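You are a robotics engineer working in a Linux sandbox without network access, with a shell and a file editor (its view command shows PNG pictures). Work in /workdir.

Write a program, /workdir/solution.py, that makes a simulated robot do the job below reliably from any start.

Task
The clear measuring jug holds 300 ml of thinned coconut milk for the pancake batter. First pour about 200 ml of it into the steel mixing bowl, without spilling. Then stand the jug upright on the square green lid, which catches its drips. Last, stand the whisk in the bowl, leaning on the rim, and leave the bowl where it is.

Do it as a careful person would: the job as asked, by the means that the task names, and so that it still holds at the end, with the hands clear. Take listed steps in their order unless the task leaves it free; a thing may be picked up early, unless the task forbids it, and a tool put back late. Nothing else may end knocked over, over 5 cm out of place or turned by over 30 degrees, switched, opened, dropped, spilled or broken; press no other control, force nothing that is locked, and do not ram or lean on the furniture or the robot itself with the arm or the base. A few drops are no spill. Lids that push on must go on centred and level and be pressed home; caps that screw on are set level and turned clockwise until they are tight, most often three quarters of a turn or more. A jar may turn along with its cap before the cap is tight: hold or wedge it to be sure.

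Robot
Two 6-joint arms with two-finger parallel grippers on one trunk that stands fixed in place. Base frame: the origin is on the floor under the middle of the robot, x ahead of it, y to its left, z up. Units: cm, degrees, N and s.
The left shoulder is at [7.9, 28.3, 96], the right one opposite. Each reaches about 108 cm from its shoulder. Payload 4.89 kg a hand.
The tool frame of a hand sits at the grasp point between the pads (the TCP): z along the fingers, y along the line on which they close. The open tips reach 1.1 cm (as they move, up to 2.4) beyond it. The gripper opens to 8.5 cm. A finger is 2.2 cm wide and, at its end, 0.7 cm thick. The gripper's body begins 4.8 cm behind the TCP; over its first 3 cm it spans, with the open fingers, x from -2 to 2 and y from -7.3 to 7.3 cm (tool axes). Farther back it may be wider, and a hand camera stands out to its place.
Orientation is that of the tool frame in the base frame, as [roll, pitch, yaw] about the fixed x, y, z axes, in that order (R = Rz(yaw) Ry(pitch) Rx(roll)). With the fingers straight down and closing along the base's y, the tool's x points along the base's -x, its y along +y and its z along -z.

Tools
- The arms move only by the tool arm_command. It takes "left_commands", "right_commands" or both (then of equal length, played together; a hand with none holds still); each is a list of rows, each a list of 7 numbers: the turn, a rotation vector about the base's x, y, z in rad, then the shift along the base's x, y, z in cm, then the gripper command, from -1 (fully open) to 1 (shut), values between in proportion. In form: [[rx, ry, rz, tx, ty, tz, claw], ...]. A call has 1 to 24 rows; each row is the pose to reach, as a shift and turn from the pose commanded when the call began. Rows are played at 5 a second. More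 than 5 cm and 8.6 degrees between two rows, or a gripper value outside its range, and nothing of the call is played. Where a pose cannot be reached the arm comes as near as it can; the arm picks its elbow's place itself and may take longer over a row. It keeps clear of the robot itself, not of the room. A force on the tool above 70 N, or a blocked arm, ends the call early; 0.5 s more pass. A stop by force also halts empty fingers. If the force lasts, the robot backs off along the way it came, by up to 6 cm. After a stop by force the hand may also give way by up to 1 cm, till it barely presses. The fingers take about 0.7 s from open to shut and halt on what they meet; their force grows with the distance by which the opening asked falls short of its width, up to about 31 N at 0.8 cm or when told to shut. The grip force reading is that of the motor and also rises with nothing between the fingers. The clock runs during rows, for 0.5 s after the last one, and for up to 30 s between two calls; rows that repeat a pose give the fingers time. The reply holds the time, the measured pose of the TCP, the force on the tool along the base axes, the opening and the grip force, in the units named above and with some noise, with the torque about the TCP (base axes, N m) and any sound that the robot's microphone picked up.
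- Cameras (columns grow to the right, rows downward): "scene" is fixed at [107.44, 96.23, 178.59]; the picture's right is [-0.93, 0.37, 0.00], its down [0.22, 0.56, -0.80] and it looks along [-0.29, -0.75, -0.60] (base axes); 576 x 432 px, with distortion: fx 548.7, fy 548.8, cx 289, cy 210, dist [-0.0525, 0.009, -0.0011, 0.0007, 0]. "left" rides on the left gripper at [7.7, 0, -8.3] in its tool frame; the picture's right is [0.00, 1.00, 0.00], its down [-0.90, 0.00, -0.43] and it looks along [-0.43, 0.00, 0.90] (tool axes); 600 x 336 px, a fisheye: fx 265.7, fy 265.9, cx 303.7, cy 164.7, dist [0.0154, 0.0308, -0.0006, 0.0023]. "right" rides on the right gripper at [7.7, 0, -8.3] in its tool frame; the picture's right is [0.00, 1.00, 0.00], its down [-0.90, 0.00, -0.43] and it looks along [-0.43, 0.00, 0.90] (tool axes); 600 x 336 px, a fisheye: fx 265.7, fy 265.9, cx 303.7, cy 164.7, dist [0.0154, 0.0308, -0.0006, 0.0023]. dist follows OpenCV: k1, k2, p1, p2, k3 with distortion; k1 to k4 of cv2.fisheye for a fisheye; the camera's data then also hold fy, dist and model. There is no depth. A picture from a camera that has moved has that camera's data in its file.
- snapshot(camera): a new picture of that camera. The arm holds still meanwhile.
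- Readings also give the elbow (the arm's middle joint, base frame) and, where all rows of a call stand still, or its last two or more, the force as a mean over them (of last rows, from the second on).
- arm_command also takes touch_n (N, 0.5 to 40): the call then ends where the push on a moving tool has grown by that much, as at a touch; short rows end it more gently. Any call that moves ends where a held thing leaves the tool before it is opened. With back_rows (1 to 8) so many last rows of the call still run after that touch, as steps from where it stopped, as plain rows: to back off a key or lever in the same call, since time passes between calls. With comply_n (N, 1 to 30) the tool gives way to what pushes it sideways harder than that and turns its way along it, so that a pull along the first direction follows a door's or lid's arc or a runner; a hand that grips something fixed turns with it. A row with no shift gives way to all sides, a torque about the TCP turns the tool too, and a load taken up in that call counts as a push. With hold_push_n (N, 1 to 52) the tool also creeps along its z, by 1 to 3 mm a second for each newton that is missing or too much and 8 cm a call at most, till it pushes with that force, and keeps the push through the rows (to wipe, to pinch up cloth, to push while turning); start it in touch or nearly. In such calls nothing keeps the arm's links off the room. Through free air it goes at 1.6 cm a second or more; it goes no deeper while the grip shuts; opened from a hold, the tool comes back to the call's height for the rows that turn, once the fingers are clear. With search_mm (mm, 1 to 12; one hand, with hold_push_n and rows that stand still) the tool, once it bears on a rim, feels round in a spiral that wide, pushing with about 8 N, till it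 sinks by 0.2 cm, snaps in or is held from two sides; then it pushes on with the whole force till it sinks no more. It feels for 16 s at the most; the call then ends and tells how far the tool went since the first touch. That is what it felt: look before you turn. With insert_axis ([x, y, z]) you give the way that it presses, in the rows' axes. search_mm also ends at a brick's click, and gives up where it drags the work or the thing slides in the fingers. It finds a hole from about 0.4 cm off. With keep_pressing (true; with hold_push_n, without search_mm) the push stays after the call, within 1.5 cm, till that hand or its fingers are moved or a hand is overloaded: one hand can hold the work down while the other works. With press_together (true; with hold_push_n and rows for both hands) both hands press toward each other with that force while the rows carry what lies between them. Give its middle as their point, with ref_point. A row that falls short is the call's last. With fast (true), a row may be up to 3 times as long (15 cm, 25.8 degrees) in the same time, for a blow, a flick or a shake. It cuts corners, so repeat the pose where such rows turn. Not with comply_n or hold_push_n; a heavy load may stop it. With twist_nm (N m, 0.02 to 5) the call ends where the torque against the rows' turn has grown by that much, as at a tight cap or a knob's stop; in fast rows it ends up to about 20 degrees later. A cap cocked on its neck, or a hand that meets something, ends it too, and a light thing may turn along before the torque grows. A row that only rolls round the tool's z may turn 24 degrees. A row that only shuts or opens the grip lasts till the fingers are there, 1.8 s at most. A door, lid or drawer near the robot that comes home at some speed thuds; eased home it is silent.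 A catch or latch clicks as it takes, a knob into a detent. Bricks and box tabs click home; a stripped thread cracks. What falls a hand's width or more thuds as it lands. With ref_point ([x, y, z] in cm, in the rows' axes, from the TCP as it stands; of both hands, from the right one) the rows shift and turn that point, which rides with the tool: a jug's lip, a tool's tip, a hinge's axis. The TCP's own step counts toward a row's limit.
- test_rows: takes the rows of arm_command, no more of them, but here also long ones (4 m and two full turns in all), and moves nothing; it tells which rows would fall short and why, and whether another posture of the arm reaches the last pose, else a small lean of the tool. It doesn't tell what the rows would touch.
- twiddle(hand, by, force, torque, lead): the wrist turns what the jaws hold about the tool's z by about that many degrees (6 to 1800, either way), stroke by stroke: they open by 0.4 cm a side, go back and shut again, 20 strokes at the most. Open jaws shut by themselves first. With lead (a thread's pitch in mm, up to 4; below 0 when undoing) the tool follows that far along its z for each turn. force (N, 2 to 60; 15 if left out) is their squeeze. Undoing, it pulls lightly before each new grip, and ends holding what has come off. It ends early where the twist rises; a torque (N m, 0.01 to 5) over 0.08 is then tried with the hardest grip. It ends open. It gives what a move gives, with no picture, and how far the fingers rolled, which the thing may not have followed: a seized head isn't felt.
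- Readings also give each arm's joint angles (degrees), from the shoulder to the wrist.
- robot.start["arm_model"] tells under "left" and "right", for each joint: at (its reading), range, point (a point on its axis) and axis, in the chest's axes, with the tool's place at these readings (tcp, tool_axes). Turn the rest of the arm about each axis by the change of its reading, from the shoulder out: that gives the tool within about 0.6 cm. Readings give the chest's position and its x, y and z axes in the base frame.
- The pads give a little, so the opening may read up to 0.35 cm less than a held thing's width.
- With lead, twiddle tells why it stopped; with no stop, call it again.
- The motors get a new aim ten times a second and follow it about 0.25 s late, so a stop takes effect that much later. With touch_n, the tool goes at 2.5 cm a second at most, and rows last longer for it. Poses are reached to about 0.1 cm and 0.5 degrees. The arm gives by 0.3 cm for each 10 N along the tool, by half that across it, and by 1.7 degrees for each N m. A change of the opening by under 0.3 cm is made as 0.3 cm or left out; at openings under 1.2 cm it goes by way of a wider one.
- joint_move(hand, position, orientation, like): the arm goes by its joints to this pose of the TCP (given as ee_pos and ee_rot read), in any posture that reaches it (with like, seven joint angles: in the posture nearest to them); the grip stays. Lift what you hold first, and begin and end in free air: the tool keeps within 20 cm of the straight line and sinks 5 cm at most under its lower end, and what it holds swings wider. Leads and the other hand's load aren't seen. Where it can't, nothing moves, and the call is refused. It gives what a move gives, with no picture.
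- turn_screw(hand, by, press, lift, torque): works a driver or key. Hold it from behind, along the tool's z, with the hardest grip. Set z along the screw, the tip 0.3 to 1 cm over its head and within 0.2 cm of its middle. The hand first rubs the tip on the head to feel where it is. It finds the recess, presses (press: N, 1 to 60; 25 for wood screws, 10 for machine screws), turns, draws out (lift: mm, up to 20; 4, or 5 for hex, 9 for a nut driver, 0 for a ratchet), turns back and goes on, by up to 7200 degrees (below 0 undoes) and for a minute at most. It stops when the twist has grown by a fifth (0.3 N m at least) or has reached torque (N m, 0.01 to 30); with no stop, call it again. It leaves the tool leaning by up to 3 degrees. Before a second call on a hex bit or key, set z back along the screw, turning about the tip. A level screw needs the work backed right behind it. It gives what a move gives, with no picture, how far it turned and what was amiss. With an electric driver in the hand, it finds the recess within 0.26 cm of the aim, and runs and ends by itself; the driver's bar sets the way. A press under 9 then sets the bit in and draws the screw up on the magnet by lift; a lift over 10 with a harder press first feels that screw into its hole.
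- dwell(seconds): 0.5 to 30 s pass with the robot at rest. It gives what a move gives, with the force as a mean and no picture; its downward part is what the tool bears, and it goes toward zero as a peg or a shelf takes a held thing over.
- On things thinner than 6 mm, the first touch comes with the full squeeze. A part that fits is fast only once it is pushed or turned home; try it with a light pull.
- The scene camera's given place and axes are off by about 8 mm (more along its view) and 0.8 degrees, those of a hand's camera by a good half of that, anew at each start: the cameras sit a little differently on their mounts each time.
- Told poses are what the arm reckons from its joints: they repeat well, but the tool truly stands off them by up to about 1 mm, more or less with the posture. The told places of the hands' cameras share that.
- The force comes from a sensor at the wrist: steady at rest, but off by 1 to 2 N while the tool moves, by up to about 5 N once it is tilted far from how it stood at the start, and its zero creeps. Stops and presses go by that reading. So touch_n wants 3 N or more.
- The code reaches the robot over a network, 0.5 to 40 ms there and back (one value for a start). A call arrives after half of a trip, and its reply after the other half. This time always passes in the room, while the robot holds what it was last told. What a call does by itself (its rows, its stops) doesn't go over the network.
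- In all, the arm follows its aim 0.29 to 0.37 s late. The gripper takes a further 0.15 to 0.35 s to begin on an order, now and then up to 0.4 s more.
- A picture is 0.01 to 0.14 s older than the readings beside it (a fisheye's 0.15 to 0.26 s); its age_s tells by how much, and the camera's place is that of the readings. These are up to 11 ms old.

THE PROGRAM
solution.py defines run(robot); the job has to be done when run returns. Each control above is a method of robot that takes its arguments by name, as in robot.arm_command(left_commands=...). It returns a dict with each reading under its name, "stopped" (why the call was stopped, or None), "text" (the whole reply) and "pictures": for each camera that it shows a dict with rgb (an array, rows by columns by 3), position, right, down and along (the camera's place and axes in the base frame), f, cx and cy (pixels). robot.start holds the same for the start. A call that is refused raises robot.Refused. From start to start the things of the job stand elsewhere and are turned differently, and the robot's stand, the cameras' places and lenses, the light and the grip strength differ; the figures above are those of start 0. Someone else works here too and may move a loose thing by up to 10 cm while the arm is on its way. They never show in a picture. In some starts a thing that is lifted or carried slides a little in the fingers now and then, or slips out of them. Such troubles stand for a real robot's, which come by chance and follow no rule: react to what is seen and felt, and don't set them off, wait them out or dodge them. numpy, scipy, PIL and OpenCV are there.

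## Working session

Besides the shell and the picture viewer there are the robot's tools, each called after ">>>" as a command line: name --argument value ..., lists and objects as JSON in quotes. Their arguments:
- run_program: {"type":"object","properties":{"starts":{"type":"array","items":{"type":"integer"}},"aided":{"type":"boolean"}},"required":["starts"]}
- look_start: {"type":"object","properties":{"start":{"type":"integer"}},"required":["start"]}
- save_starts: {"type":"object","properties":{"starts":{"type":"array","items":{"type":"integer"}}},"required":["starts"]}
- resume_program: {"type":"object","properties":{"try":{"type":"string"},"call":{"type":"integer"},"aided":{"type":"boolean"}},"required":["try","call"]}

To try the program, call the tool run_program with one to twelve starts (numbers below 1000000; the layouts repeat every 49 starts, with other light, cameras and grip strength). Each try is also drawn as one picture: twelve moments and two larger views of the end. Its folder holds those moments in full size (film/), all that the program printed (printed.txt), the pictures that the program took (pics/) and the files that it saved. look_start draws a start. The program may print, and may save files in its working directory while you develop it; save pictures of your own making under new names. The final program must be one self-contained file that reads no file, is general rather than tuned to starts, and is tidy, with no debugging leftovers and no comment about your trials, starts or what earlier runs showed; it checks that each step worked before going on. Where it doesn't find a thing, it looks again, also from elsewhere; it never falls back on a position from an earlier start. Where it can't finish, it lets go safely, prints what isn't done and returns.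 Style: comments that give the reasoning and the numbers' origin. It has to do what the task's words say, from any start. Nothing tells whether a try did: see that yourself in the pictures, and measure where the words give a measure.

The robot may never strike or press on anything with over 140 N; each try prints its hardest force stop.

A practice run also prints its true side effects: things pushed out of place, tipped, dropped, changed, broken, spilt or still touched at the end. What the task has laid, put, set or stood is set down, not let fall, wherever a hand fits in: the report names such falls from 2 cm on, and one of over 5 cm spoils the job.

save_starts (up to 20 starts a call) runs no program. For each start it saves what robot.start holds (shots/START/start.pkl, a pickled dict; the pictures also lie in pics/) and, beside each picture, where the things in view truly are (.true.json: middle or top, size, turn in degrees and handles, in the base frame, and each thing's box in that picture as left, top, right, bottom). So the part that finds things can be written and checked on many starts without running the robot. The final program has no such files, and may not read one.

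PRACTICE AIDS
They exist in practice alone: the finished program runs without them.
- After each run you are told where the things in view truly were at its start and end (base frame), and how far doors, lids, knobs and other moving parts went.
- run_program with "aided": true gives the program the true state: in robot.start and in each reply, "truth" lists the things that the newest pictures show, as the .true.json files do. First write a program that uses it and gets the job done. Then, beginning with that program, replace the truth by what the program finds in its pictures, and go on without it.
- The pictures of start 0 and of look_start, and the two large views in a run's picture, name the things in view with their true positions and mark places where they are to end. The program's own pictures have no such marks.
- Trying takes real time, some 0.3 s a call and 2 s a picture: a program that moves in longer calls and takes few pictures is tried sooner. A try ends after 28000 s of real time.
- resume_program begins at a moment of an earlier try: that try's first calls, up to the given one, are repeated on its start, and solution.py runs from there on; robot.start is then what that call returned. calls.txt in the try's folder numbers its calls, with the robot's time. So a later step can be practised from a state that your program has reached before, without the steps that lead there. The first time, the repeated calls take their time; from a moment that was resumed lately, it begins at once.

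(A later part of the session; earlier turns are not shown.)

View /workdir/v/a.jpg

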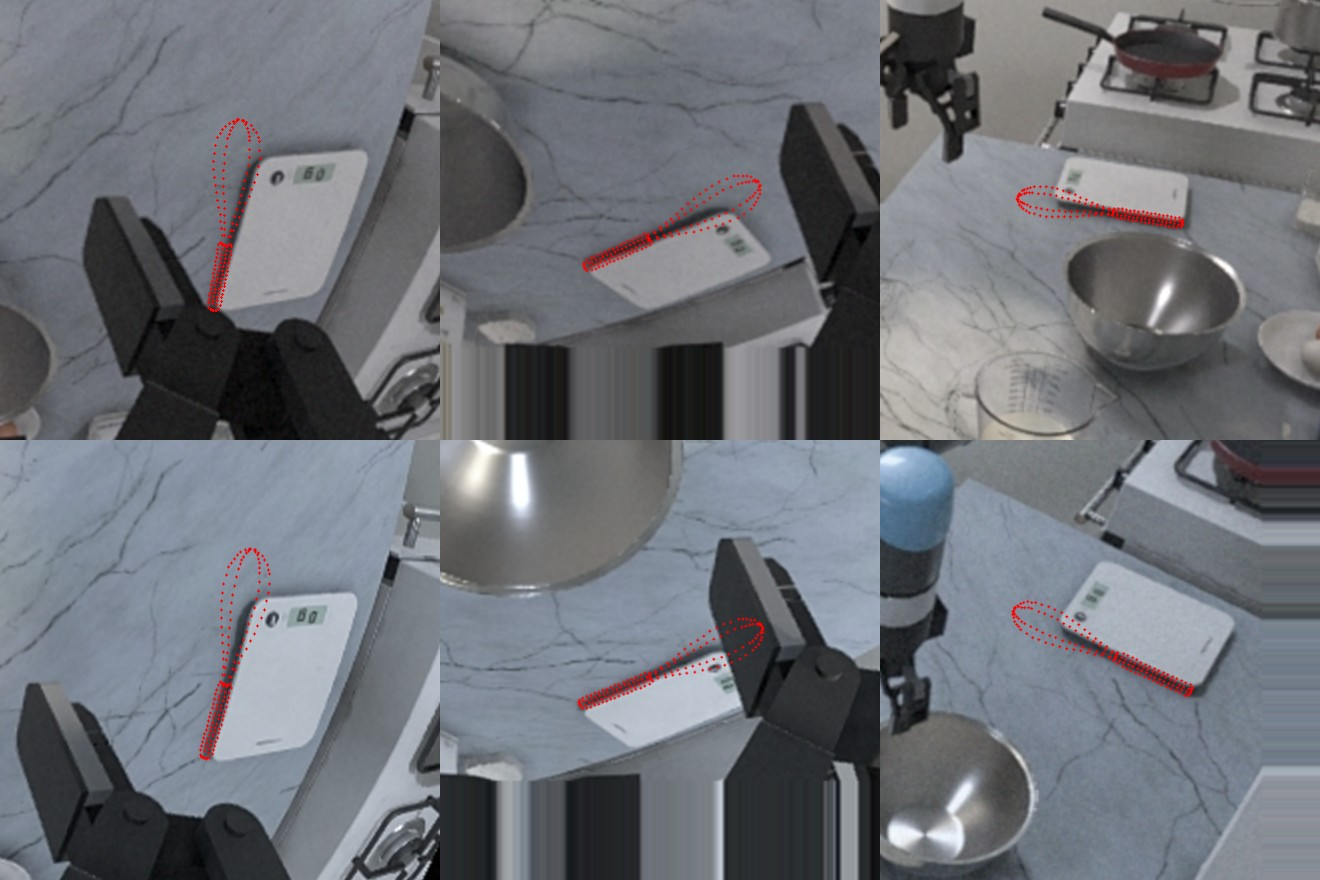

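```bash
cd /workdir && cat src/*.py > solution.py && wc -l src/*.py && cat src/00_head.py src/10_geom.py src/20_arm.py
```

```text
   34 src/00_head.py
   88 src/10_geom.py
  170 src/20_arm.py
  145 src/30_view.py
   92 src/32_shapes.py
  116 src/34_fit.py
   50 src/36_eyes.py
  191 src/40_plan.py
  438 src/50_job.py
 1324 total
"""Pour 200 ml from the jug into the bowl, stand the jug on the green lid, stand the whisk in the bowl.

Lengths are in cm, angles in degrees, volumes in ml. A pose is a 4 x 4 matrix in the base frame.
"""
import collections
import functools
import itertools

import cv2
import numpy as np
from scipy.ndimage import gaussian_filter1d, maximum_filter
from scipy.optimize import brentq, least_squares
from scipy.spatial.transform import Rotation

TOLD_MILK, TO_POUR = 300.0, 200.0
WIDEST = 8.5
COUNTER = 80.0
JUG_HEIGHT, JUG_RIM, JUG_LIP, JUG_REACH = 12.5, 6.55, 8.5, 9.6
JUG_FLOOR, JUG_INSIDE, JUG_FLARE = 0.4, 5.0, 0.09
BOWL_HEIGHT, BOWL_RIM = 11.4, 11.4
LID_SEAT, LID_HALF = 0.6, 5.35
WHISK_RADIUS = 2.7
SHELF_FRONT, SHELF_UNDERSIDE = 92.0, 142.0
UP = np.array([0.0, 0.0, 1.0])


class Trouble(Exception):
    """A step did not work, and the message says how."""




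class Lost(Trouble):
    """A thing is nowhere to be seen, so trying again won't help."""
# ---------------------------------------------------------------- geometry

def pose(position, rotation):
    result = np.eye(4)
    result[:3, :3], result[:3, 3] = rotation, position
    return result


def shift(x, y, z):
    return pose([x, y, z], np.eye(3))


def turn(axis, degrees):
    c, s = np.cos(np.radians(degrees)), np.sin(np.radians(degrees))
    i, j = {"x": (1, 2), "y": (2, 0), "z": (0, 1)}[axis]
    result = np.eye(4)
    result[i, i], result[i, j], result[j, i], result[j, j] = c, -s, s, c
    return result


def nudge(six):
    """The small motion made of a shift (cm) and a rotation vector (degrees)."""
    return pose(six[:3], Rotation.from_rotvec(six[3:], degrees=True).as_matrix())


def standing(place, heading, height=0.0):
    """The pose of a thing that is upright at this place, this high over the counter."""
    return shift(place[0], place[1], COUNTER + height) @ turn("z", heading)


def apply(frame, points):
    return np.asarray(points) @ frame[:3, :3].T + frame[:3, 3]


def unit(vectors):
    return vectors / np.maximum(np.linalg.norm(vectors, axis=-1, keepdims=True), 1e-9)


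def wrap(degrees):
    return (degrees + 180) % 360 - 180


def bearing(vector):
    return np.degrees(np.arctan2(vector[1], vector[0]))


def heading_of(frame):
    return bearing(frame[:2, 0])


def tilt_of(frame):
    return np.degrees(np.arccos(np.clip(frame[2, 2], -1, 1)))


def apart(a, b):
    """The level distance between two poses."""
    return np.linalg.norm(a[:2, 3] - b[:2, 3])


def turn_between(a, b):
    return Rotation.from_matrix(b[:3, :3] @ a[:3, :3].T).as_rotvec()


def blend(a, b, share):
    rotation = Rotation.from_rotvec(turn_between(a, b) * share).as_matrix() @ a[:3, :3]
    return pose(a[:3, 3] + (b[:3, 3] - a[:3, 3]) * share, rotation)


def distance_to_segment(points, a, b):
    share = np.sum((points - a) * (b - a), -1) / np.sum((b - a) ** 2, -1)
    return np.linalg.norm(points - a - np.clip(share, 0, 1)[..., None] * (b - a), axis=-1)


def paced(keys, cm, degrees):
    """Rows from the first key pose through the others, at most so far apart, easing in and out."""
    lengths = [max(np.linalg.norm(b[:3, 3] - a[:3, 3]) / cm,
                   np.degrees(np.linalg.norm(turn_between(a, b))) / degrees, 1e-6)
               for a, b in zip(keys, keys[1:])]
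    marks = np.r_[0, np.cumsum(lengths)]
    steps = np.ones(int(np.ceil(marks[-1])) + 1)
    steps[[0, -1]] = 0.5
    rows = []
    for mark in np.cumsum(steps) / steps.sum() * marks[-1]:
        i = min(np.searchsorted(marks, mark) - 1, len(lengths) - 1)
        rows.append(blend(keys[i], keys[i + 1], (mark - marks[i]) / lengths[i]))
    return rows


# ---------------------------------------------------------------- the arms

class Kinematics:
    """Closed-form kinematics of one arm in the posture it starts in: elbow up, wrist not flipped."""

    # Distances between the joint axes of robot.start["arm_model"]: upper arm, forearm, the wrist's
    # offset from the arm's plane, first to last wrist joint, and from there to the TCP.
    UPPER, FORE, OFFSET, WRIST, HAND = 42.5, 39.2, 13.4, 10.0, 24.2
    # Balls (x, y, z, radius) round the half-open gripper in its own frame: pads, knuckles, body, camera.
    GRIPPER = np.array([[0, 2.6, 0.7, 1.7], [0, -2.6, 0.7, 1.7], [0, 4.2, -6.5, 2.8], [0, -4.2, -6.5, 2.8],
                        [0, 0, -11, 4.5], [0, 0, -17, 4.5], [7.7, 0, -9.5, 3.0]])

    def __init__(self, model, chest):
        self.base = np.add(model["point"][0], chest)
        self.mirror = np.sign(model["axis"][0][2])
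        self.limits = np.delete(model["range"], 2, axis=0)  # the third of the seven readings is a dummy

    def plane(self, azimuth):
        ahead = np.stack([np.cos(azimuth), np.sin(azimuth), 0 * azimuth], -1)
        return ahead, np.cross(UP, ahead)

    def forward(self, joints):
        q = np.radians(joints)
        ahead, side = self.plane(self.mirror * q[0])
        upper, fore, link = (ahead * np.sin(a) + UP * np.cos(a)
                             for a in (q[1], q[1] + q[2], q[1] + q[2] - q[3] + np.pi / 2))
        z = self.mirror * np.cos(q[4]) * side + np.sin(q[4]) * np.cross(side, link)
        x = -link * np.cos(q[5]) - np.cross(z, link) * np.sin(self.mirror * q[5])
        position = (self.base + self.UPPER * upper + self.FORE * fore + self.mirror * self.OFFSET * side
                    + self.WRIST * link + self.HAND * z)
        return pose(position, np.column_stack([x, np.cross(z, x), z]))

    def inverse(self, tools):
        """For tool poses: the joint angles, the reach left over, and the elbow and wrist points."""
        x, z = tools[..., :3, 0], tools[..., :3, 2]
        wrist = tools[..., :3, 3] - self.HAND * z - self.base
        radius = np.maximum(np.hypot(wrist[..., 0], wrist[..., 1]), self.OFFSET)
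        azimuth = np.arctan2(wrist[..., 1], wrist[..., 0]) - self.mirror * np.arcsin(self.OFFSET / radius)
        ahead, side = self.plane(azimuth)
        link = unit(np.cross(z, side))
        knee = wrist - self.WRIST * link
        out, high = np.sum(knee * ahead, -1), knee[..., 2]
        span = np.hypot(out, high)
        bend = np.arccos(np.clip((span ** 2 - self.UPPER ** 2 - self.FORE ** 2) / (2 * self.UPPER * self.FORE), -1, 1))
        lean = np.arctan2(out, high) - np.arctan2(self.FORE * np.sin(bend), self.UPPER + self.FORE * np.cos(bend))
        pitch = lean + bend + np.pi / 2 - np.arctan2(np.sum(link * ahead, -1), link[..., 2])
        swing = np.arccos(np.clip(self.mirror * np.sum(z * side, -1), -1, 1))
        roll = self.mirror * np.arctan2(np.sum(np.cross(x, link) * z, -1), -np.sum(link * x, -1))
        joints = np.degrees(np.stack([self.mirror * azimuth, lean, bend, pitch, swing, roll], -1))
        middle = self.limits[3].mean()
        joints[..., 3] = wrap(joints[..., 3] - middle) + middle
        elbow = self.UPPER * (ahead * np.sin(lean)[..., None] + UP * np.cos(lean)[..., None])
        forearm_end = knee - self.mirror * self.OFFSET * side
        points = np.stack([elbow, forearm_end, knee, wrist], -2) + self.base
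        return joints, self.UPPER + self.FORE - span, points

    def room(self, tools, obstacles=()):
        """How easily the arm takes these poses: the least of its margins, in cm; below 0 it doesn't.

        Obstacles are upright cylinders (x, y, radius, height). Three degrees of a joint count as 1 cm.
        """
        tools = np.asarray(tools)
        joints, reach, points = self.inverse(tools)
        to_limit = np.minimum(joints - self.limits[:, 0], self.limits[:, 1] - joints).min(-1)
        to_singular = 90 - np.abs(joints[..., 4] - 90)
        centres = np.einsum("...ij,kj->...ki", tools[..., :3, :3], self.GRIPPER[:, :3]) + tools[..., None, :3, 3]
        to_forearm = distance_to_segment(centres, points[..., :1, :], points[..., 1:2, :]) - self.GRIPPER[:, 3] - 6
        centres = np.concatenate([centres, points[..., 1:, :]], -2)
        radii = np.r_[self.GRIPPER[:, 3], 7, 7, 7]  # the wrist's housings with their caps
        above = centres[..., 2] - COUNTER
        to_shelf = np.maximum(SHELF_FRONT - centres[..., 0], SHELF_UNDERSIDE - centres[..., 2]) - radii
        margins = [reach - 0.6, (to_limit - 3) / 3, (to_singular - 20) / 3, to_forearm.min(-1), to_shelf.min(-1),
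                   3 * (above - radii)[..., 2:].min(-1)]  # only the pads may come down to the counter
        for x, y, radius, height in obstacles:
            beside = np.hypot(centres[..., 0] - x, centres[..., 1] - y) - radius
            gap = np.hypot(np.maximum(beside, 0), np.maximum(above - height, 0)) - radii
            margins.append(3 * gap.min(-1))  # a third as much room to a thing is as good
        return np.min(margins, axis=0)

    def room_along(self, tools, obstacles=()):
        """The same for a whole path, on which the last joint must not leap across its dead zone."""
        tools = np.asarray(tools)
        roll = self.inverse(tools)[0][..., 5]
        leaps = (np.abs(np.diff(roll, axis=-1)) > 150).any(-1)
        return np.where(leaps, -99.0, self.room(tools, obstacles).min(-1))


class Arm:
    """One arm: keeps track of the pose last commanded, since rows are given relative to that."""

    def __init__(self, robot, side):
        self.robot, self.side = robot, side
        self.model = Kinematics(robot.start["arm_model"][side], robot.start["chest position"])
        self.reply = robot.start
        self.aim = self.measured
        self.claw = -1.0

    def reading(self, name):
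        return self.reply[f"{self.side}_{name}"]

    @property
    def measured(self):
        return pose(self.reading("ee_pos"), Rotation.from_euler("xyz", self.reading("ee_rot"), degrees=True).as_matrix())

    @property
    def joints(self):
        return self.model.inverse(self.aim)[0]

    def play(self, poses, **options):
        """Play rows. Returns whether a touch that was asked for ended them; other stops are trouble."""
        while poses:
            # Up to 24 rows a call, and fewer where their rotation vectors would grow past a quarter turn.
            part = list(itertools.takewhile(lambda p: np.linalg.norm(turn_between(self.aim, p)) < 1.6, poses[:24]))
            poses = poses[len(part):]
            rows = [np.r_[turn_between(self.aim, p), p[:3, 3] - self.aim[:3, 3], self.claw].tolist() for p in part]
            try:
                self.reply = self.robot.arm_command(**{self.side + "_commands": rows}, **options)
            except self.robot.Refused as refusal:
                raise Trouble(f"the {self.side} arm refused: {refusal}") from refusal
            self.aim = part[-1]
            stopped = self.reply["stopped"]
            if stopped or "out of reach" in self.reply["text"]:
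                self.aim = self.measured  # the robot goes on from where it got to
                if stopped and "touch_n" in options:
                    return True
                if stopped or np.linalg.norm((part[-1] - self.aim)[:3, 3]) > 1:
                    raise Trouble(f"the {self.side} arm stopped: {stopped or 'out of reach'}")
        return False

    def move(self, *keys, cm=4.5, degrees=7.5, **options):
        return self.play(paced([self.aim, *keys], cm, degrees), **options)

    def rest(self, seconds=0.5):
        self.reply = self.robot.dwell(seconds=seconds)

    def open_to(self, width):
        claw = 1 - 2 * width / WIDEST
        if claw != self.claw:
            self.claw = claw
            self.play([self.aim] * 3)

    def travel(self, goal, obstacles):
        """Take the empty hand to a goal: up, across over all things, and down again.

        Across it goes by its joints, which keeps them within their limits, if need be with the arm drawn in.
        """
        if np.allclose(goal, self.aim, atol=1e-3):
            return
        if np.linalg.norm((goal - self.aim)[:3, 3]) < 3 and np.linalg.norm(turn_between(self.aim, goal)) < 0.25:
            self.move(goal)
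            return
        # The pads keep 7 cm over the tallest thing, and over the 16 cm of the small things on the counter.
        over = COUNTER + max([16] + [height for *_, height in obstacles]) + 7

        def raised(tool):
            rise = max(over - tool[2, 3], 0)
            inward = unit((self.model.base - tool[:3, 3]) * [1, 1, 0])
            return max((shift(*(rise * (UP + share * inward))) @ tool for share in (0, 0.3, 0.6)),
                       key=lambda high: min(self.model.room(high, obstacles), ENOUGH))

        start, end = self.model.inverse(np.array([raised(self.aim), raised(goal)]))[0]
        drawn_in = np.r_[(start[0] + end[0]) / 2, 0, 88, 88, 90, (start[5] + end[5]) / 2]
        ends = self.model.room([self.aim, goal], obstacles).min()
        for stations in ([start, end], [start, drawn_in, end]):
            keys = [self.model.forward(a + (b - a) * share)
                    for a, b in zip(stations, stations[1:]) for share in np.linspace(0, 1, 25)]
            if self.model.room(keys, obstacles).min() >= min(ends, 0) and min(k[2, 3] for k in keys) > over - 3:
                self.move(*keys, goal)
                return
        raise Trouble(f"the {self.side} arm has no free way")
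```

```bash
cd /workdir && cat src/30_view.py src/32_shapes.py src/34_fit.py
```

```text
# ---------------------------------------------------------------- cameras

MOUNT = shift(7.7, 0, -8.3) @ turn("y", -25.5) @ turn("z", 90)  # a hand's camera in its tool's frame
WORKTOP = ((44, 118), (-62, 62))  # the stretch of counter that the arms can work on


def blurred(image, sigma):
    return cv2.GaussianBlur(image, (0, 0), sigma)


def slopes(image):
    return cv2.Sobel(image, -1, 1, 0, scale=1 / 8), cv2.Sobel(image, -1, 0, 1, scale=1 / 8)


def level_grid(extent, step, height):
    """Points on a level plane this high over the counter; x grows with the column, y with the row."""
    x, y = np.meshgrid(np.arange(*extent[0], step), np.arange(*extent[1], step))
    return np.stack([x, y, np.full_like(x, COUNTER + height)], -1)


class View:
    """One picture with its camera. Pixels that show the robot's own fingers, or nothing, are NaN."""

    def __init__(self, name, picture, opening=None):
        self.name, self.picture, self.opening = name, picture, opening
        self.told = pose(picture["position"], np.column_stack([picture["right"], picture["down"], picture["along"]]))
        self.camera = self.told
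        self.slopes = functools.cache(lambda kind: slopes(blurred(self.image(kind), 0.7)))

    def correct(self, error):
        """Take the camera to sit this much off its told place."""
        self.camera = self.told @ error

    def image(self, kind):
        """The picture as logarithms, so that an edge counts the same in light and shade.

        The milk is lighter than the bluish counter or, where that shines, at least warmer in colour.
        The lid stands out by green against the rest, and the jug's lettering by red against green.
        """
        red, green, blue = np.moveaxis(self.picture["rgb"] + np.float32(12), -1, 0)  # the 12 damps dark grain
        value = {"grey": (red + green + blue) / 3, "warm": red ** 2.1 / blue ** 1.4,
                 "green": 2 * green / (red + blue), "red": red / green}[kind]
        return np.where(self.blind_spots(), np.nan, np.log(value))

    def blind_spots(self):
        mask = np.zeros(self.picture["rgb"].shape[:2], np.uint8)
        if self.opening is None:
            return mask
        # The fisheye's image circle ends 66 degrees off its axis.
        rows, columns = np.indices(mask.shape)
        mask[np.hypot(columns - self.picture["cx"], rows - self.picture["cy"]) > 1.15 * self.picture["f"]] = 1
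        # A finger's outline (y, z) on the side that faces the camera; the tip moves back as it opens.
        half, tip = self.opening / 2, np.interp(self.opening, [2.5, 4.5, 8.5], [2.4, 2.15, 1.1])
        outline = np.array([[half, tip], [half + 0.8, tip], [half + 1.5, tip - 0.9], [half + 1.6, tip - 3.9],
                            [half + 3.6, tip - 4.2], [max(7.3, half + 4.3), -6.8], [half / 2, -6.8],
                            [0.78 * half, tip - 5], [0.78 * half, tip - 2.2], [half, tip]])
        outline = np.concatenate([np.linspace(a, b, 8) for a, b in zip(outline, outline[1:])])
        fingers = np.zeros_like(mask)
        for side in (1, -1):
            points = np.column_stack([np.full(len(outline), 1.1), side * outline[:, 0], outline[:, 1]])
            cv2.fillPoly(fingers, [self.project(apply(self.told @ np.linalg.inv(MOUNT), points)).astype(np.int32)], 1)
        return mask | cv2.dilate(fingers, np.ones((5, 5), np.uint8))

    def project(self, points):
        """Pixels (column, row) of points, by OpenCV's lens models."""
        x, y, z = np.moveaxis((points - self.camera[:3, 3]) @ self.camera[:3, :3], -1, 0)
        k = self.picture["dist"]
        if self.picture["model"] == "fisheye":
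            radius = np.hypot(x, y) + 1e-9
            angle = np.arctan2(radius, z)
            scale = angle * np.polyval([*k[3::-1], 1], angle ** 2) / radius
            x, y = x * scale, y * scale
        else:
            x, y = x / z, y / z
            square = x * x + y * y
            scale = np.polyval([k[4], k[1], k[0], 1], square) + 2 * k[2] * y + 2 * k[3] * x
            x, y = x * scale + k[3] * square, y * scale + k[2] * square
        return np.stack([self.picture["cx"] + self.picture["f"] * x, self.picture["cy"] + self.picture["fy"] * y], -1)

    def pixel_size(self, points):
        return np.linalg.norm(points - self.camera[:3, 3], axis=-1) / self.picture["f"]

    def sample(self, image, points):
        """What an image of this view shows at a two-dimensional array of points."""
        return cv2.remap(image, self.project(points).astype(np.float32), None, cv2.INTER_LINEAR, borderValue=np.nan)

    def plan(self, image, grid):
        """The image as seen from straight above on a level grid, first smoothed to the grid's step."""
        step = grid[0, 1, 0] - grid[0, 0, 0]
        return self.sample(blurred(image, max(0.5, 0.4 * step / self.pixel_size(grid).min())), grid)


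def vein_matches(plans, grid):
    """Spots of the marble's pattern that two views both show: the views' numbers, and where each has it."""
    half, play = 14, 14  # in steps of the grid: patches of 6 cm, and the 3 cm by which a view may be off
    size = 2 * (half + play) + 1
    for (i, first), (j, second) in itertools.combinations(enumerate(plans), 2):
        both = cv2.erode(np.isfinite(first + second).astype(np.uint8), np.ones((2 * half + 1,) * 2), borderValue=0)
        first, second = np.nan_to_num(first), np.nan_to_num(second)
        corners = cv2.goodFeaturesToTrack(first, 120, 0.01, half, mask=both, blockSize=half)
        second = np.pad(second, half + play)
        for column, row in [] if corners is None else corners[:, 0].astype(int):
            patch = first[row - half:row + half + 1, column - half:column + half + 1]
            scores = cv2.matchTemplate(second[row:row + size, column:column + size], patch, cv2.TM_CCOEFF_NORMED)
            _, best, _, (x, y) = cv2.minMaxLoc(scores[1:-1, 1:-1])
            if best > 0.6 and best >= scores.max():
                near = scores[y:y + 3, x:x + 3]
                off = np.array([x + vertex(*near[1]), y + vertex(*near[:, 1]), 0]) + [1 - play, 1 - play, 0]
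                yield i, j, grid[row, column], grid[row, column] + off * (grid[0, 1, 0] - grid[0, 0, 0])


def vertex(before, peak, after):
    """Where the parabola through three evenly spaced values has its top, counted from the middle one."""
    return np.clip((before - after) / np.minimum(2 * (before - 2 * peak + after), -1e-9), -0.5, 0.5)


def mounting_errors(views):
    """How each camera sits off its told place: the errors under which all views agree about the counter."""
    grid = level_grid(WORKTOP, 0.2, 0)
    plans = [view.plan(view.image("grey"), grid) for view in views]
    plans = [np.tanh((plan - blurred(plan, 2.5)) / 0.05) for plan in plans]  # fine pattern, all equally strong
    matches = list(vein_matches(plans, grid))
    names = sorted({view.name for view in views})
    if len(matches) < 30:
        return {name: np.eye(4) for name in names}
    which = np.array([match[:2] for match in matches])
    spots = np.array([match[2:] for match in matches])
    told = np.array([view.told for view in views])
    rays = np.einsum("mpi,mpij->mpj", spots - told[which, :3, 3], told[which, :3, :3])
    spread = np.linalg.norm(rays, axis=-1).max(-1, keepdims=True) / 600  # half a pixel or so
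    # The maker's figures for how far off the cameras are, in cm and degrees.
    likely = np.array([[0.8] * 6 if name == "scene" else [0.45] * 6 for name in names])

    def misfits(errors):
        errors = errors.reshape(-1, 6)
        cameras = np.array([view.told @ nudge(errors[names.index(view.name)]) for view in views])[which]
        eyes, ways = cameras[..., :3, 3], np.einsum("mpij,mpj->mpi", cameras[..., :3, :3], rays)
        hits = eyes + ways * (COUNTER - eyes[..., 2:]) / ways[..., 2:]
        return np.r_[((hits[:, 0] - hits[:, 1])[:, :2] / spread).ravel(), (errors / likely / 2).ravel()]

    errors = np.zeros(likely.size)
    for scale in (8, 3, 1):  # narrowing in on the matches that really lie on the counter
        errors = least_squares(misfits, errors, loss="cauchy", f_scale=scale).x
    return {name: nudge(six) for name, six in zip(names, errors.reshape(-1, 6))}


# ---------------------------------------------------------------- what the things look like

# A line that a thing shows, in the base frame. It is looked for in one of a view's images, either as a
# band of some width in which anything may be light or dark, or (width 0) as an edge that is lighter inside.
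Line = collections.namedtuple("Line", "points image width shown", defaults=[True])


def circle(radius, height, count):
    angles = np.linspace(0, 2 * np.pi, count, endpoint=False)
    return np.column_stack([radius * np.cos(angles), radius * np.sin(angles), np.full(count, height)])


def bowl_lines(place, eye, level):
    return [Line(apply(place, circle(radius, BOWL_HEIGHT - 0.1, 90)), "grey", 0.1) for radius in (10.7, BOWL_RIM)]


def lid_lines(place, eye, level):
    """The lid is a superellipse. Against the counter one sees its far side's top and its near side's foot."""
    ring = circle(1, 0, 80)
    ring *= LID_HALF / np.linalg.norm(ring, ord=4.6, axis=1, keepdims=True)
    near = np.sum(np.cross(np.gradient(ring, axis=0), UP) * (apply(np.linalg.inv(place), eye) - ring), 1) > 0
    return [Line(apply(place, ring + 1.05 * UP), "green", 0, ~near), Line(apply(place, ring + 0.15 * UP), "green", 0, near)]


def milk_lines(place, eye, level):
    """The outline of the milk in the jug, whose surface lies this far over the middle of the jug's foot."""
    outward, up = circle(1, 0, 90), place[2, :3]
    foot = (JUG_INSIDE + 0.1) * outward + JUG_FLOOR * UP  # the white shows to the middle of the clear wall
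    slope = UP + JUG_FLARE * outward
    depth = level - foot @ up
    on_wall = foot + slope * (depth / (slope @ up))[:, None]
    across = up * [1, 1, 0] / max(up[0] ** 2 + up[1] ** 2, 1e-9)
    surface = np.where(depth[:, None] > 0, on_wall, foot + depth[:, None] * across)  # tipped, it bares the floor
    near = np.sum((outward - JUG_FLARE * UP) * (apply(np.linalg.inv(place), eye) - foot), 1) > 0
    return [Line(apply(place, surface), "warm", 0, ~near | (depth < 0)), Line(apply(place, foot), "warm", 0, near & (depth > 0))]


def milk_volume(place, level):
    """The milk under that level, summed over 200 slices of the jug, each of them a segment of a circle."""
    up, rises = place[2, :3], (np.arange(200) + 0.5) / 200 * (JUG_HEIGHT - JUG_FLOOR)
    radii = JUG_INSIDE + JUG_FLARE * rises
    reach = np.clip((level - up[2] * (JUG_FLOOR + rises)) / max(np.hypot(up[0], up[1]), 0.02) / radii, -1, 1)
    return np.mean(radii ** 2 * (np.arccos(-reach) + reach * np.sqrt(1 - reach ** 2))) * (JUG_HEIGHT - JUG_FLOOR)


def milk_level(place, volume):
    return brentq(lambda level: milk_volume(place, level) - max(volume, 1), -10, 15)


def scale_lines(place, eye, level):
    """The scales printed on both sides of the jug, each two rails with lettering between, unless seen edge-on."""
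    heights = np.linspace(4.3, 10.5, 10)
    rail = np.column_stack([JUG_INSIDE + 0.3 + JUG_FLARE * (heights - JUG_FLOOR), 0 * heights, heights])
    frames = [place @ turn("z", side + off) for side in (90, -90) for off in (-8.4, 0, 8.4)]
    return [Line(apply(frame, rail), "grey", 0.12, abs(unit(apply(np.linalg.inv(frame), eye) - rail)[:, 0]) > 0.2)
            for frame in frames]


def jug_lines(place, eye, level):
    """The clear jug shows by its rim, the V of its spout, its handle, its print and the milk."""
    rim = circle(JUG_RIM, JUG_HEIGHT - 0.1, 110)[5:-4]
    across = np.linspace(-1.5, 1.5, 20)
    spout = np.column_stack([np.minimum(JUG_LIP - 1.2 * abs(across), JUG_LIP - 0.2), across, 0 * across + rim[0, 2]])
    handle = [np.linspace([-6.8, side, 10.4], [-9.2, side, 10.2], 8) for side in (-0.65, 0.65)]
    heights = np.linspace(3, 10, 16)
    ear = np.column_stack([np.interp(heights, [3, 5, 7.5, 9.3, 10], [-6.5, -8.3, -9.3, -9.3, -9]), 0 * heights, heights])
    return ([Line(apply(place, points), "grey", 0.14) for points in (rim, spout, *handle)]
            + [Line(apply(place, ear), "grey", 0.3)]
            + scale_lines(place, eye, level) + milk_lines(place, eye, level))


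def whisk_lines(place, eye, level):
    """The whisk is all streaks: the sheen along its steel handle and the wires. Only the handle's ends run across."""
    lying = place @ shift(0, 0, 1.9) @ turn("y", -4.1)  # on the counter the axis rises toward the balloon
    axis = lying[:3, 0]
    aside = unit(np.cross(axis, eye - lying[:3, 3]))

    def outline(along, radii):
        return lying[:3, 3] + np.outer(along, axis) + np.outer(radii, aside)

    grip, wires = np.linspace(-12.7, -2.5, 16), np.r_[np.linspace(-1, 12, 14), 12.5, 13, 13.4, 13.8, 14.1, 14.3]
    balloon = np.interp(wires, [-1, 2, 5, 8, 10, 12, 13, 13.8, 14.4], [0.55, 1.15, 1.95, 2.5, 2.6, 2.3, 1.85, 1.2, 0.2])
    arc = np.linspace(-0.6, 0.6, 8)
    crown = np.sqrt(0.75 ** 2 - arc ** 2)[:, None] * np.cross(aside, axis)
    return ([Line(outline(grip, 0 * grip + side), "grey", 0.2) for side in (-0.8, -0.27, 0.27, 0.8)]
            + [Line(outline(wires, balloon * side), "grey", 0.25) for side in (-0.95, -0.5, 0.5, 0.95)]
            + [Line(outline(0 * arc + end, arc) + crown, "grey", 0.15) for end in (-13.1, -1.7)])


SHAPES = {"bowl": bowl_lines, "lid": lid_lines, "jug": jug_lines, "whisk": whisk_lines}


# ---------------------------------------------------------------- finding things

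GRAIN = 0.012  # a slope of the logarithmic images, per pixel, that is no more than the cameras' grain
Sighting = collections.namedtuple("Sighting", "place level score")


def line_profiles(view, line, offsets, moved=()):
    """For each visible point of a line: how much the picture looks like the line at these offsets across it,
    and the offsets that the moved copies of the line have there. Offsets are in cm at the point's distance."""
    pixels, size = view.project(line.points), view.pixel_size(line.points)
    along = unit(np.gradient(pixels, axis=0))
    across = along @ [[0, 1], [-1, 0]]
    spots = (pixels[:, None] + across[:, None] * (offsets / size[:, None])[..., None]).astype(np.float32)
    slope = np.stack([cv2.remap(part, spots, None, cv2.INTER_LINEAR, borderValue=np.nan)
                      for part in view.slopes(line.image)], -1)
    crosswise, lengthwise = (np.einsum("pok,pk->po", slope, way) for way in (across, along))
    # A slope counts by its direction, and only by the logarithm of its strength, so faint lines count too.
    square = crosswise ** 2 + lengthwise ** 2
    match = np.log1p(square / GRAIN ** 2) * (crosswise ** 2 - lengthwise ** 2) / (square + GRAIN ** 2) / 4
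    if not line.width:
        match *= crosswise < 0
    shown = line.shown & np.isfinite(match[:, len(offsets) // 2])
    match = gaussian_filter1d(np.nan_to_num(match), max(line.width, 0.04) / (offsets[1] - offsets[0]), axis=1)
    shifts = np.array([np.sum((view.project(copy.points) - pixels) * across, 1) * size for copy in moved])
    return match[shown], shifts.reshape(-1, len(pixels)).T[shown]


def facing(views, jug):
    """The jug that was sighted, turned to where its spout, handle and print agree best with the pictures."""
    def agreement(place):
        return sum(line_profiles(view, line, np.linspace(-0.6, 0.6, 13))[0][:, 6].sum()
                   for view in views for line in jug_lines(place, view.camera[:3, 3], jug.level) if line.width)

    def lettering(place):
        """How much redder than its rails the lettering on the right side is; that on the left side is not."""
        total = 0
        for view in views:
            before, letters, after = scale_lines(place, view.camera[:3, 3], jug.level)[3:]
            red = view.sample(view.image("red"), np.array([before.points, letters.points, after.points]))
            total += np.nansum(([-0.5, 1, -0.5] @ red) * letters.shown)
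        return total

    # The rails look the same half a turn round. The factor makes the two measures about equally large.
    best = max((jug.place @ turn("z", angle) for angle in range(0, 360, 4)), key=agreement)
    return max(best, best @ turn("z", 180), key=lambda place: agreement(place) + 40 * lettering(place))


def fit(name, views, guess, level, spread, pivot=np.eye(4)):
    """The pose near a guess in which a thing's lines agree best with the pictures, and its milk's level.

    Spread tells how far off the guess may be: in shift and turn at the pivot (a frame on the thing), and in level.
    Random tries narrow in on the best ones, on profiles that sharpen as they do; a stray edge can't hold that up.
    """
    def state(change):
        return guess @ pivot @ nudge(change[:6] * spread[:6]) @ np.linalg.inv(pivot), level + change[6] * spread[6]

    def lines(change, view):
        place, height = state(change)
        return SHAPES[name](place, view.camera[:3, 3], height)

    random, spread = np.random.default_rng(0), np.array(spread)
    best, scatter = np.zeros(7), np.eye(7)
    offsets, step = np.linspace(-2.5, 2.5, 167, retstep=True)
    for rounds in (5, 5, 8):
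        start = best
        parts = [line_profiles(view, line, offsets, moved) for view in views
                 for line, *moved in zip(lines(start, view), *(lines(start + 0.05 * way, view) for way in np.eye(7)))]
        match, shifts = (np.concatenate(part).astype(np.float32) for part in zip(*parts))
        if len(match) < 20:
            return Sighting(guess, level, 0.0)
        rows = np.indices((len(match), 1000), np.float32)[0]
        for _ in range(rounds):
            tries = random.multivariate_normal(best, scatter, 1000)
            columns = (shifts @ (tries - start).T / (0.05 * step) + len(offsets) // 2).astype(np.float32)
            softened = gaussian_filter1d(match, 0.3 * np.median(columns.std(1)) + 0.1, axis=1)
            scores = cv2.remap(softened, columns, rows, cv2.INTER_LINEAR).mean(0)
            elite = np.argsort(0.002 * np.sum(tries ** 2, 1) - scores)[:80]
            best, scatter = tries[elite].mean(0), 1.3 * np.cov(tries[elite].T)
    return Sighting(*state(best), scores[elite].mean())


def candidates(name, views, level, extent):
    """The likeliest poses of a thing that stands or lies anywhere in this part of the counter.

    Each of its lines is looked for on the level plane that it lies in. Seen on that plane, the line is
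    in the same spot for all views, while whatever is higher or lower is not, and averages out.
    """
    step, reach = 0.4, 40
    far_above = np.array([0, 0, 1000])
    fields = {}
    for line in SHAPES[name](np.eye(4), far_above, level):
        if np.ptp(line.points[:, 2]) < 2:
            fields.setdefault((line.image, round(line.points[:, 2].mean() * 2) / 2), []).append(line)
    scores, headings = 0, np.arange(0, {"bowl": 1, "lid": 90}.get(name, 360), 5)
    for (image, z), lines in fields.items():
        grid = level_grid(np.add(extent, [-reach * step, reach * step]), step / 2, z)
        field, count = 0, 0.5
        for view in views:
            dx, dy = slopes(view.plan(view.image(image), grid))
            doubled = blurred(np.stack([dx * dx - dy * dy, 2 * dx * dy, dx * dx + dy * dy], -1), 1.5)[::2, ::2]
            field = field + np.nan_to_num(doubled[..., :2] / (doubled[..., 2:] + GRAIN ** 2))
            count = count + np.isfinite(doubled[..., 2:])
        field = (field / count ** 0.75).astype(np.float32)
        templates = np.zeros((len(headings), 2 * reach + 1, 2 * reach + 1, 2), np.float32)
        for template, heading in zip(templates, headings):
            for line in lines:
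                points = apply(turn("z", heading), line.points)
                twice = 2 * np.radians(bearing(np.gradient(points, axis=0).T) + 90)
                column, row = np.round(points[:, :2] / step + reach).astype(int).T
                np.add.at(template, (row, column), (np.array([np.cos(twice), np.sin(twice)]) * line.shown).T)
        scores = scores + np.array([cv2.matchTemplate(field, template, cv2.TM_CCORR) for template in templates])
    peaks = np.argwhere(scores == maximum_filter(scores, (9, 9, 9), mode=("wrap", "nearest", "nearest")))
    peaks = peaks[np.argsort(-scores[tuple(peaks.T)])[:3]]
    return [standing(grid[2 * (row + reach), 2 * (column + reach)], headings[i]) for i, row, column in peaks]
```

```bash
cd /workdir && cat src/36_eyes.py src/40_plan.py
```

```text
# For each way of meeting a thing: how far off a guess may be (x, y, z, the turns about them, the milk's level),
# and the least score that counts as seen. That lies midway between the thing's score and the bare marble's,
# and lower where the jug hides the lid or the whisk's wires stand against the steel bowl.
SEEING = {
    "bowl": ([0.8, 0.8, 0, 0, 0, 0, 0], 0.3),
    "lid": ([0.6, 0.6, 0, 0, 0, 6, 0], 0.4),
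    "jug": ([0.6, 0.6, 0, 0, 0, 2, 0.3], 0.3),
    "whisk": ([0.8, 0.6, 0, 0, 0, 4, 0], 0.33),
    "stacked lid": ([0.3, 0.3, 0, 0, 0, 3, 0], 0.12),
    "stacked jug": ([0.5, 0.5, 0.3, 2, 2, 2, 0.2], 0.3),
    "leaning whisk": ([0.5, 1.2, 0.4, 0, 3, 6, 0], 0.2),
    "held jug": ([0.4, 0.15, 0.6, 2, 3, 1.5, 0.1], 0.3),  # in the tool's axes: between the pads there is no play
    "tipped jug": ([0.4, 0.15, 0.6, 2, 3, 1.5, 0.3], 0.3),
}


class Eyes:
    """Takes pictures, and finds things in them."""

    def __init__(self, robot):
        self.robot = robot
        self.errors = {}

    def view(self, camera, opening=None):
        view = View(camera, self.robot.snapshot(camera=camera)["pictures"][camera], opening)
        view.correct(self.errors.get(camera, np.eye(4)))
        return view

    def calibrate(self, views):
        self.errors = mounting_errors(views)
        for view in views:
            view.correct(self.errors[view.name])

    def see(self, kind, views, guess, milk, tool=None):
        """The sighting of a thing near a guess, or None. A held thing turns about the tool."""
        spread, least = SEEING[kind]
        pivot = np.eye(4) if tool is None else np.linalg.inv(guess) @ tool
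        sighting = fit(kind.split()[-1], views, guess, milk_level(guess, milk), spread, pivot)
        return sighting if sighting.score > least else None

    def guesses(self, name, views, milk, near=None):
        """Where a thing may be: anywhere, or as far from its last place as someone might have moved it."""
        extent = WORKTOP if near is None else near[:2, 3:] + [-13, 13]
        return candidates(name, views, milk_level(np.eye(4), milk), extent)


def best_of(sightings):
    return max(filter(None, sightings), key=lambda sighting: sighting.score, default=None)

# ---------------------------------------------------------------- planning

HEADINGS = np.arange(-180, 180, 15)
CARRY = 13.5  # things travel this high, over the bowl, the jug and the small things on the counter
BACK = 8.0  # a grasp begins this far back, where the camera has the whole jug in view
LEAST, ENOUGH, EASY = -0.3, 1.2, 4.0  # room: what will just do, what a plan should leave, and plenty
HOPELESS = -900  # a score below this has a step in it that is out of reach
STEEPEST = 74  # the jug is never tipped further; less than 40 ml would stay in it


def rim_grip(angle, side, lean):
    """The pads on the jug's wall, so many degrees round from the spout, and following its flare.

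    The hand leans along the wall, camera up, toward either side. It goes as deep as keeps its
    knuckles over the rim, so that the jug may slide a good way before it is lost.
    """
    depth = min(2.0, 3.4 - lean / 20)
    return (turn("z", angle) @ shift(6.3, 0, JUG_HEIGHT) @ turn("y", 6) @ shift(0, 0, -depth)
            @ turn("z", 90 * side) @ turn("y", 180 + lean))


def whisk_grip(side, lean):
    """The pads on the outer half of the handle, which ends up outside the bowl.

    The shut tips reach 2.3 cm past the TCP, so it stays high enough for them to miss the counter.
    """
    back = 1.3 + abs(lean) / 50
    return shift(-9.0, 0, 1.3) @ turn("y", -lean) @ turn("z", 90 + 90 * side) @ turn("y", 180) @ shift(0, 0, -back)


# The jug's slim handle pivots between the pads, and so does the wall at its sides once the jug is
# tipped. Right beside the handle the tipping load presses across the pads, which they bear well.
# Each grip comes with a cost, in cm of room: a moderate lean holds best and gives the camera the best view.
POURING_GRIPS = [(rim_grip(angle, side, lean), abs(lean - 24) / 20)
                 for angle, side, lean in itertools.product((153, -153), (1, -1), (12, 24, 36))]
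CARRYING_GRIPS = [(rim_grip(sign * angle, side, lean), (lean - 20) / 14) for sign, angle, side, lean
                  in itertools.product((1, -1), range(50, 151, 10), (1, -1), (20, 34, 48))]
WHISK_GRIPS = [(whisk_grip(side, lean), abs(lean - 10) / 20 + (side < 0))
               for side, lean in itertools.product((1, -1), (-10, 10, 25, 40, 52))]


def tipped(tilt):
    """The jug tipped about its lip, which stays 4 cm short of the spot that is poured at.

    The lip comes down as far as leaves 2 cm between the jug's belly and the bowl's rim.
    """
    height = np.interp(tilt, [30, 48, 56, 68], [20.8, 16.6, 15.5, 14.6])
    return shift(-4, 0, height) @ turn("y", tilt) @ shift(-JUG_LIP, 0, -JUG_HEIGHT)


def tilt_leaving(milk):
    """The tilt at which this much stays in the jug. The spout's V only runs freely 1.6 cm short of its tip."""
    def surplus(tilt):
        jug = turn("y", tilt)
        return milk_volume(jug, apply(jug, [JUG_LIP - 1.6, 0, JUG_HEIGHT])[2]) - np.clip(milk, 5, 900)

    return brentq(surplus, 0, 89)


def leaning(bowl, heading):
    """The whisk as it comes to rest in the bowl: raised by 40 degrees, its balloon just past the middle."""
    return standing(bowl[:2, 3], heading) @ shift(-5.85, 0, 10.0) @ turn("y", 40) @ shift(0, 0, -WHISK_RADIUS)


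def all_round(place, height=0.0):
    return np.array([standing(place[:2, 3], heading, height) for heading in HEADINGS])


class Options:
    """The ways of doing one step with one hold: goals for the thing, and its paths there.

    Each has the room that it leaves the arm, and a score in which room counts the more the less there is.
    """

    def __init__(self, hold, goals, paths, obstacles, cost):
        tools = paths @ hold.grip
        self.hold, self.goals, self.paths = hold, goals, paths
        self.room = hold.arm.model.room_along(tools, obstacles)
        self.roll = hold.arm.model.inverse(tools[:, 0])[0][:, 5]
        self.score = np.interp(self.room, [LEAST - 0.01, LEAST, ENOUGH, EASY], [-999, -12, -2, 0]) - hold.cost - cost

    def merit(self, roll):
        """The score when coming from this angle of the last joint: a long swing of the wrist costs."""
        return self.score - np.interp(np.abs(self.roll - roll), [0, 150, 200, 350], [0, 1, 4, 5])

    def before(self, later):
        """Count in the best of the next step's options with the same hold."""
        self.score = self.score + later.merit(self.roll[:, None]).max(-1)
        self.room = np.minimum(self.room, later.room.max())
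        return self

    def ranked(self):
        """The options within reach, the best from where the arm is now first: the pose overhead, and the goal."""
        order = np.argsort(-self.merit(self.hold.arm.joints[5]))
        return [(self.paths[i, 0], self.goals[i]) for i in order if self.room[i] >= LEAST]


class Hold:
    """A way to hold a thing: the arm, and the pose of its tool in the thing's frame."""

    def __init__(self, arm, grip, cost=0.0):
        self.arm, self.grip, self.cost = arm, grip, cost

    def visits(self, places, obstacles, cost=0.0):
        """Setting the thing down in these poses, or taking it from there.

        A path runs from overhead straight down the last 4 cm to the place itself; then comes the empty
        hand's way back. Far out, overhead is a little nearer the shoulder, to save reach. Near by it
        isn't: what slips out there would fall toward the counter's edge.
        """
        inward = (self.arm.model.base - places[:, :3, 3]) * [1, 1, 0]
        nearer = np.interp(np.linalg.norm(inward, axis=1, keepdims=True), [66, 76], [0, 4])
        overhead = places.copy()
        overhead[:, :3, 3] += CARRY * UP + nearer * unit(inward)
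        drawn_back = places @ self.grip @ shift(0, 0, -BACK) @ np.linalg.inv(self.grip)
        paths = np.stack([overhead, shift(0, 0, 4) @ places, places, drawn_back], 1)
        return Options(self, places, paths, obstacles, cost)

    def pours(self, bowl, jug, obstacles):
        """Pouring, never from the back wall: best from where the jug stands and at the bowl's middle."""
        headings, nearer = (grid.ravel() for grid in np.meshgrid(np.arange(-125, 126, 5), (0, 3)))
        inward = unit(self.arm.model.base[:2] - bowl[:2, 3])
        spots = np.array([standing(bowl[:2, 3] + inward * n, heading) for heading, n in zip(headings, nearer)])
        path = np.array([shift(0, 0, 4) @ tipped(30)] + [tipped(tilt) for tilt in (30, 48, 60, STEEPEST)])
        cost = np.abs(wrap(headings - bearing(bowl[:2, 3] - jug[:2, 3]))) / 60 + nearer
        return Options(self, spots, spots[:, None] @ path, obstacles, cost)

    def way(self, start, goal, rise, obstacles):
        """Tool poses that carry the thing from one pose to another, turning it about the vertical; or None.

        The last joint can't cross from +175 to -175 degrees, so the turn may go the long way round.
        On that way the hand leans away from the robot, so the thing is drawn near the shoulder for it.
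        """
        model, shares = self.arm.model, np.linspace(0, 1, 41)
        line = start[:3, 3] + np.outer(shares, goal[:3, 3] - start[:3, 3])
        outward = (line - model.base) * [1, 1, 0]
        azimuth = bearing(outward.T) - bearing(outward[0])
        short = wrap(heading_of(goal) - heading_of(start) - azimuth[-1])
        midway = np.sin(np.pi / 2 * np.clip(4 * np.minimum(shares, 1 - shares), 0, 1))[:, None]
        ends = model.room([start @ self.grip, goal @ self.grip], obstacles).min()
        ways = []
        for radius, swing, wait, tipping in itertools.product(
                (200, 85, 76, 68, 60, 54), (short, short - np.copysign(360, short)), (0, 0.08, 0.17),
                (shares, 3 * shares, 3 * shares - 2)):
            excess = np.maximum(np.linalg.norm(outward, axis=1, keepdims=True) - radius, 0)
            headings = azimuth + swing * np.interp(shares, [wait, 1 - wait], [0, 1])
            tip = np.outer(np.clip(tipping, 0, 1), turn_between(start, turn("z", -headings[-1]) @ goal))
            turns = Rotation.from_rotvec(np.outer(headings, UP), degrees=True) * Rotation.from_rotvec(tip)
            things = np.tile(start, (len(shares), 1, 1))
            things[:, :3, :3] = turns.as_matrix() @ start[:3, :3]
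            things[:, :3, 3] = line + midway * (rise * UP - excess * unit(outward))
            tools = things @ self.grip
            ways.append((min(model.room_along(tools, obstacles), ends - 0.4, ENOUGH), list(tools[1:])))
        room, tools = max(ways, key=lambda way: way[0])  # of those that leave enough room, the most direct
        return tools if room >= min(ends - 0.5, LEAST) else None


def best_taking(onward, place, obstacles):
    """Given each hold's options for the next step: the best hold's way of taking the thing, and those options."""
    pairs = [(later.hold.visits(place[None], obstacles).before(later), later) for later in onward]
    return max(pairs, key=lambda pair: pair[0].score[0])


def stopovers(jug, others, obstacles):
    """Poses to stand the jug in for a new grip: where it stood, or on the way to the job's other things.

    Between them the counter is free, as long as the handle keeps clear of the things themselves.
    """
    here = jug[:2, 3]
    ways = [unit(a[:2, 3] + b[:2, 3] - 2 * here) for a, b in itertools.combinations_with_replacement(others, 2)]
    places = [here] + [here + way * far for way in ways for far in (5, 10, 16, 22)]
    clear = [min(np.hypot(p[0] - x, p[1] - y) - radius for x, y, radius, _ in obstacles) for p in places]
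    places = [p for p, gap in zip(places, clear) if gap > JUG_REACH + 1.5] or [here]
    return np.array([standing(p, heading) for p in places for heading in HEADINGS])


def relays(holds, stops, origin, onward, obstacles):
    """For each hold, the options of standing the jug at a stopover from which another hold can go on."""
    onward = sorted(onward, key=lambda later: -later.score.max())[:60]
    further = np.max([later.hold.visits(stops, obstacles).before(later).score for later in onward], axis=0)
    cost = np.linalg.norm(stops[:, :2, 3] - origin[:2, 3], axis=1) / 15 - further
    promising = np.argsort(cost)[:150]
    return [hold.visits(stops[promising], obstacles, cost[promising]) for hold in holds]


def viewing(eye, target, down):
    """The tool pose whose camera looks from the eye at the target, with that heading down in its picture."""
    along = unit(np.subtract(target, eye))
    right = unit(np.cross(turn("z", down)[:3, 0], along))
    return pose(eye, np.column_stack([right, np.cross(along, right), along])) @ np.linalg.inv(MOUNT)
```

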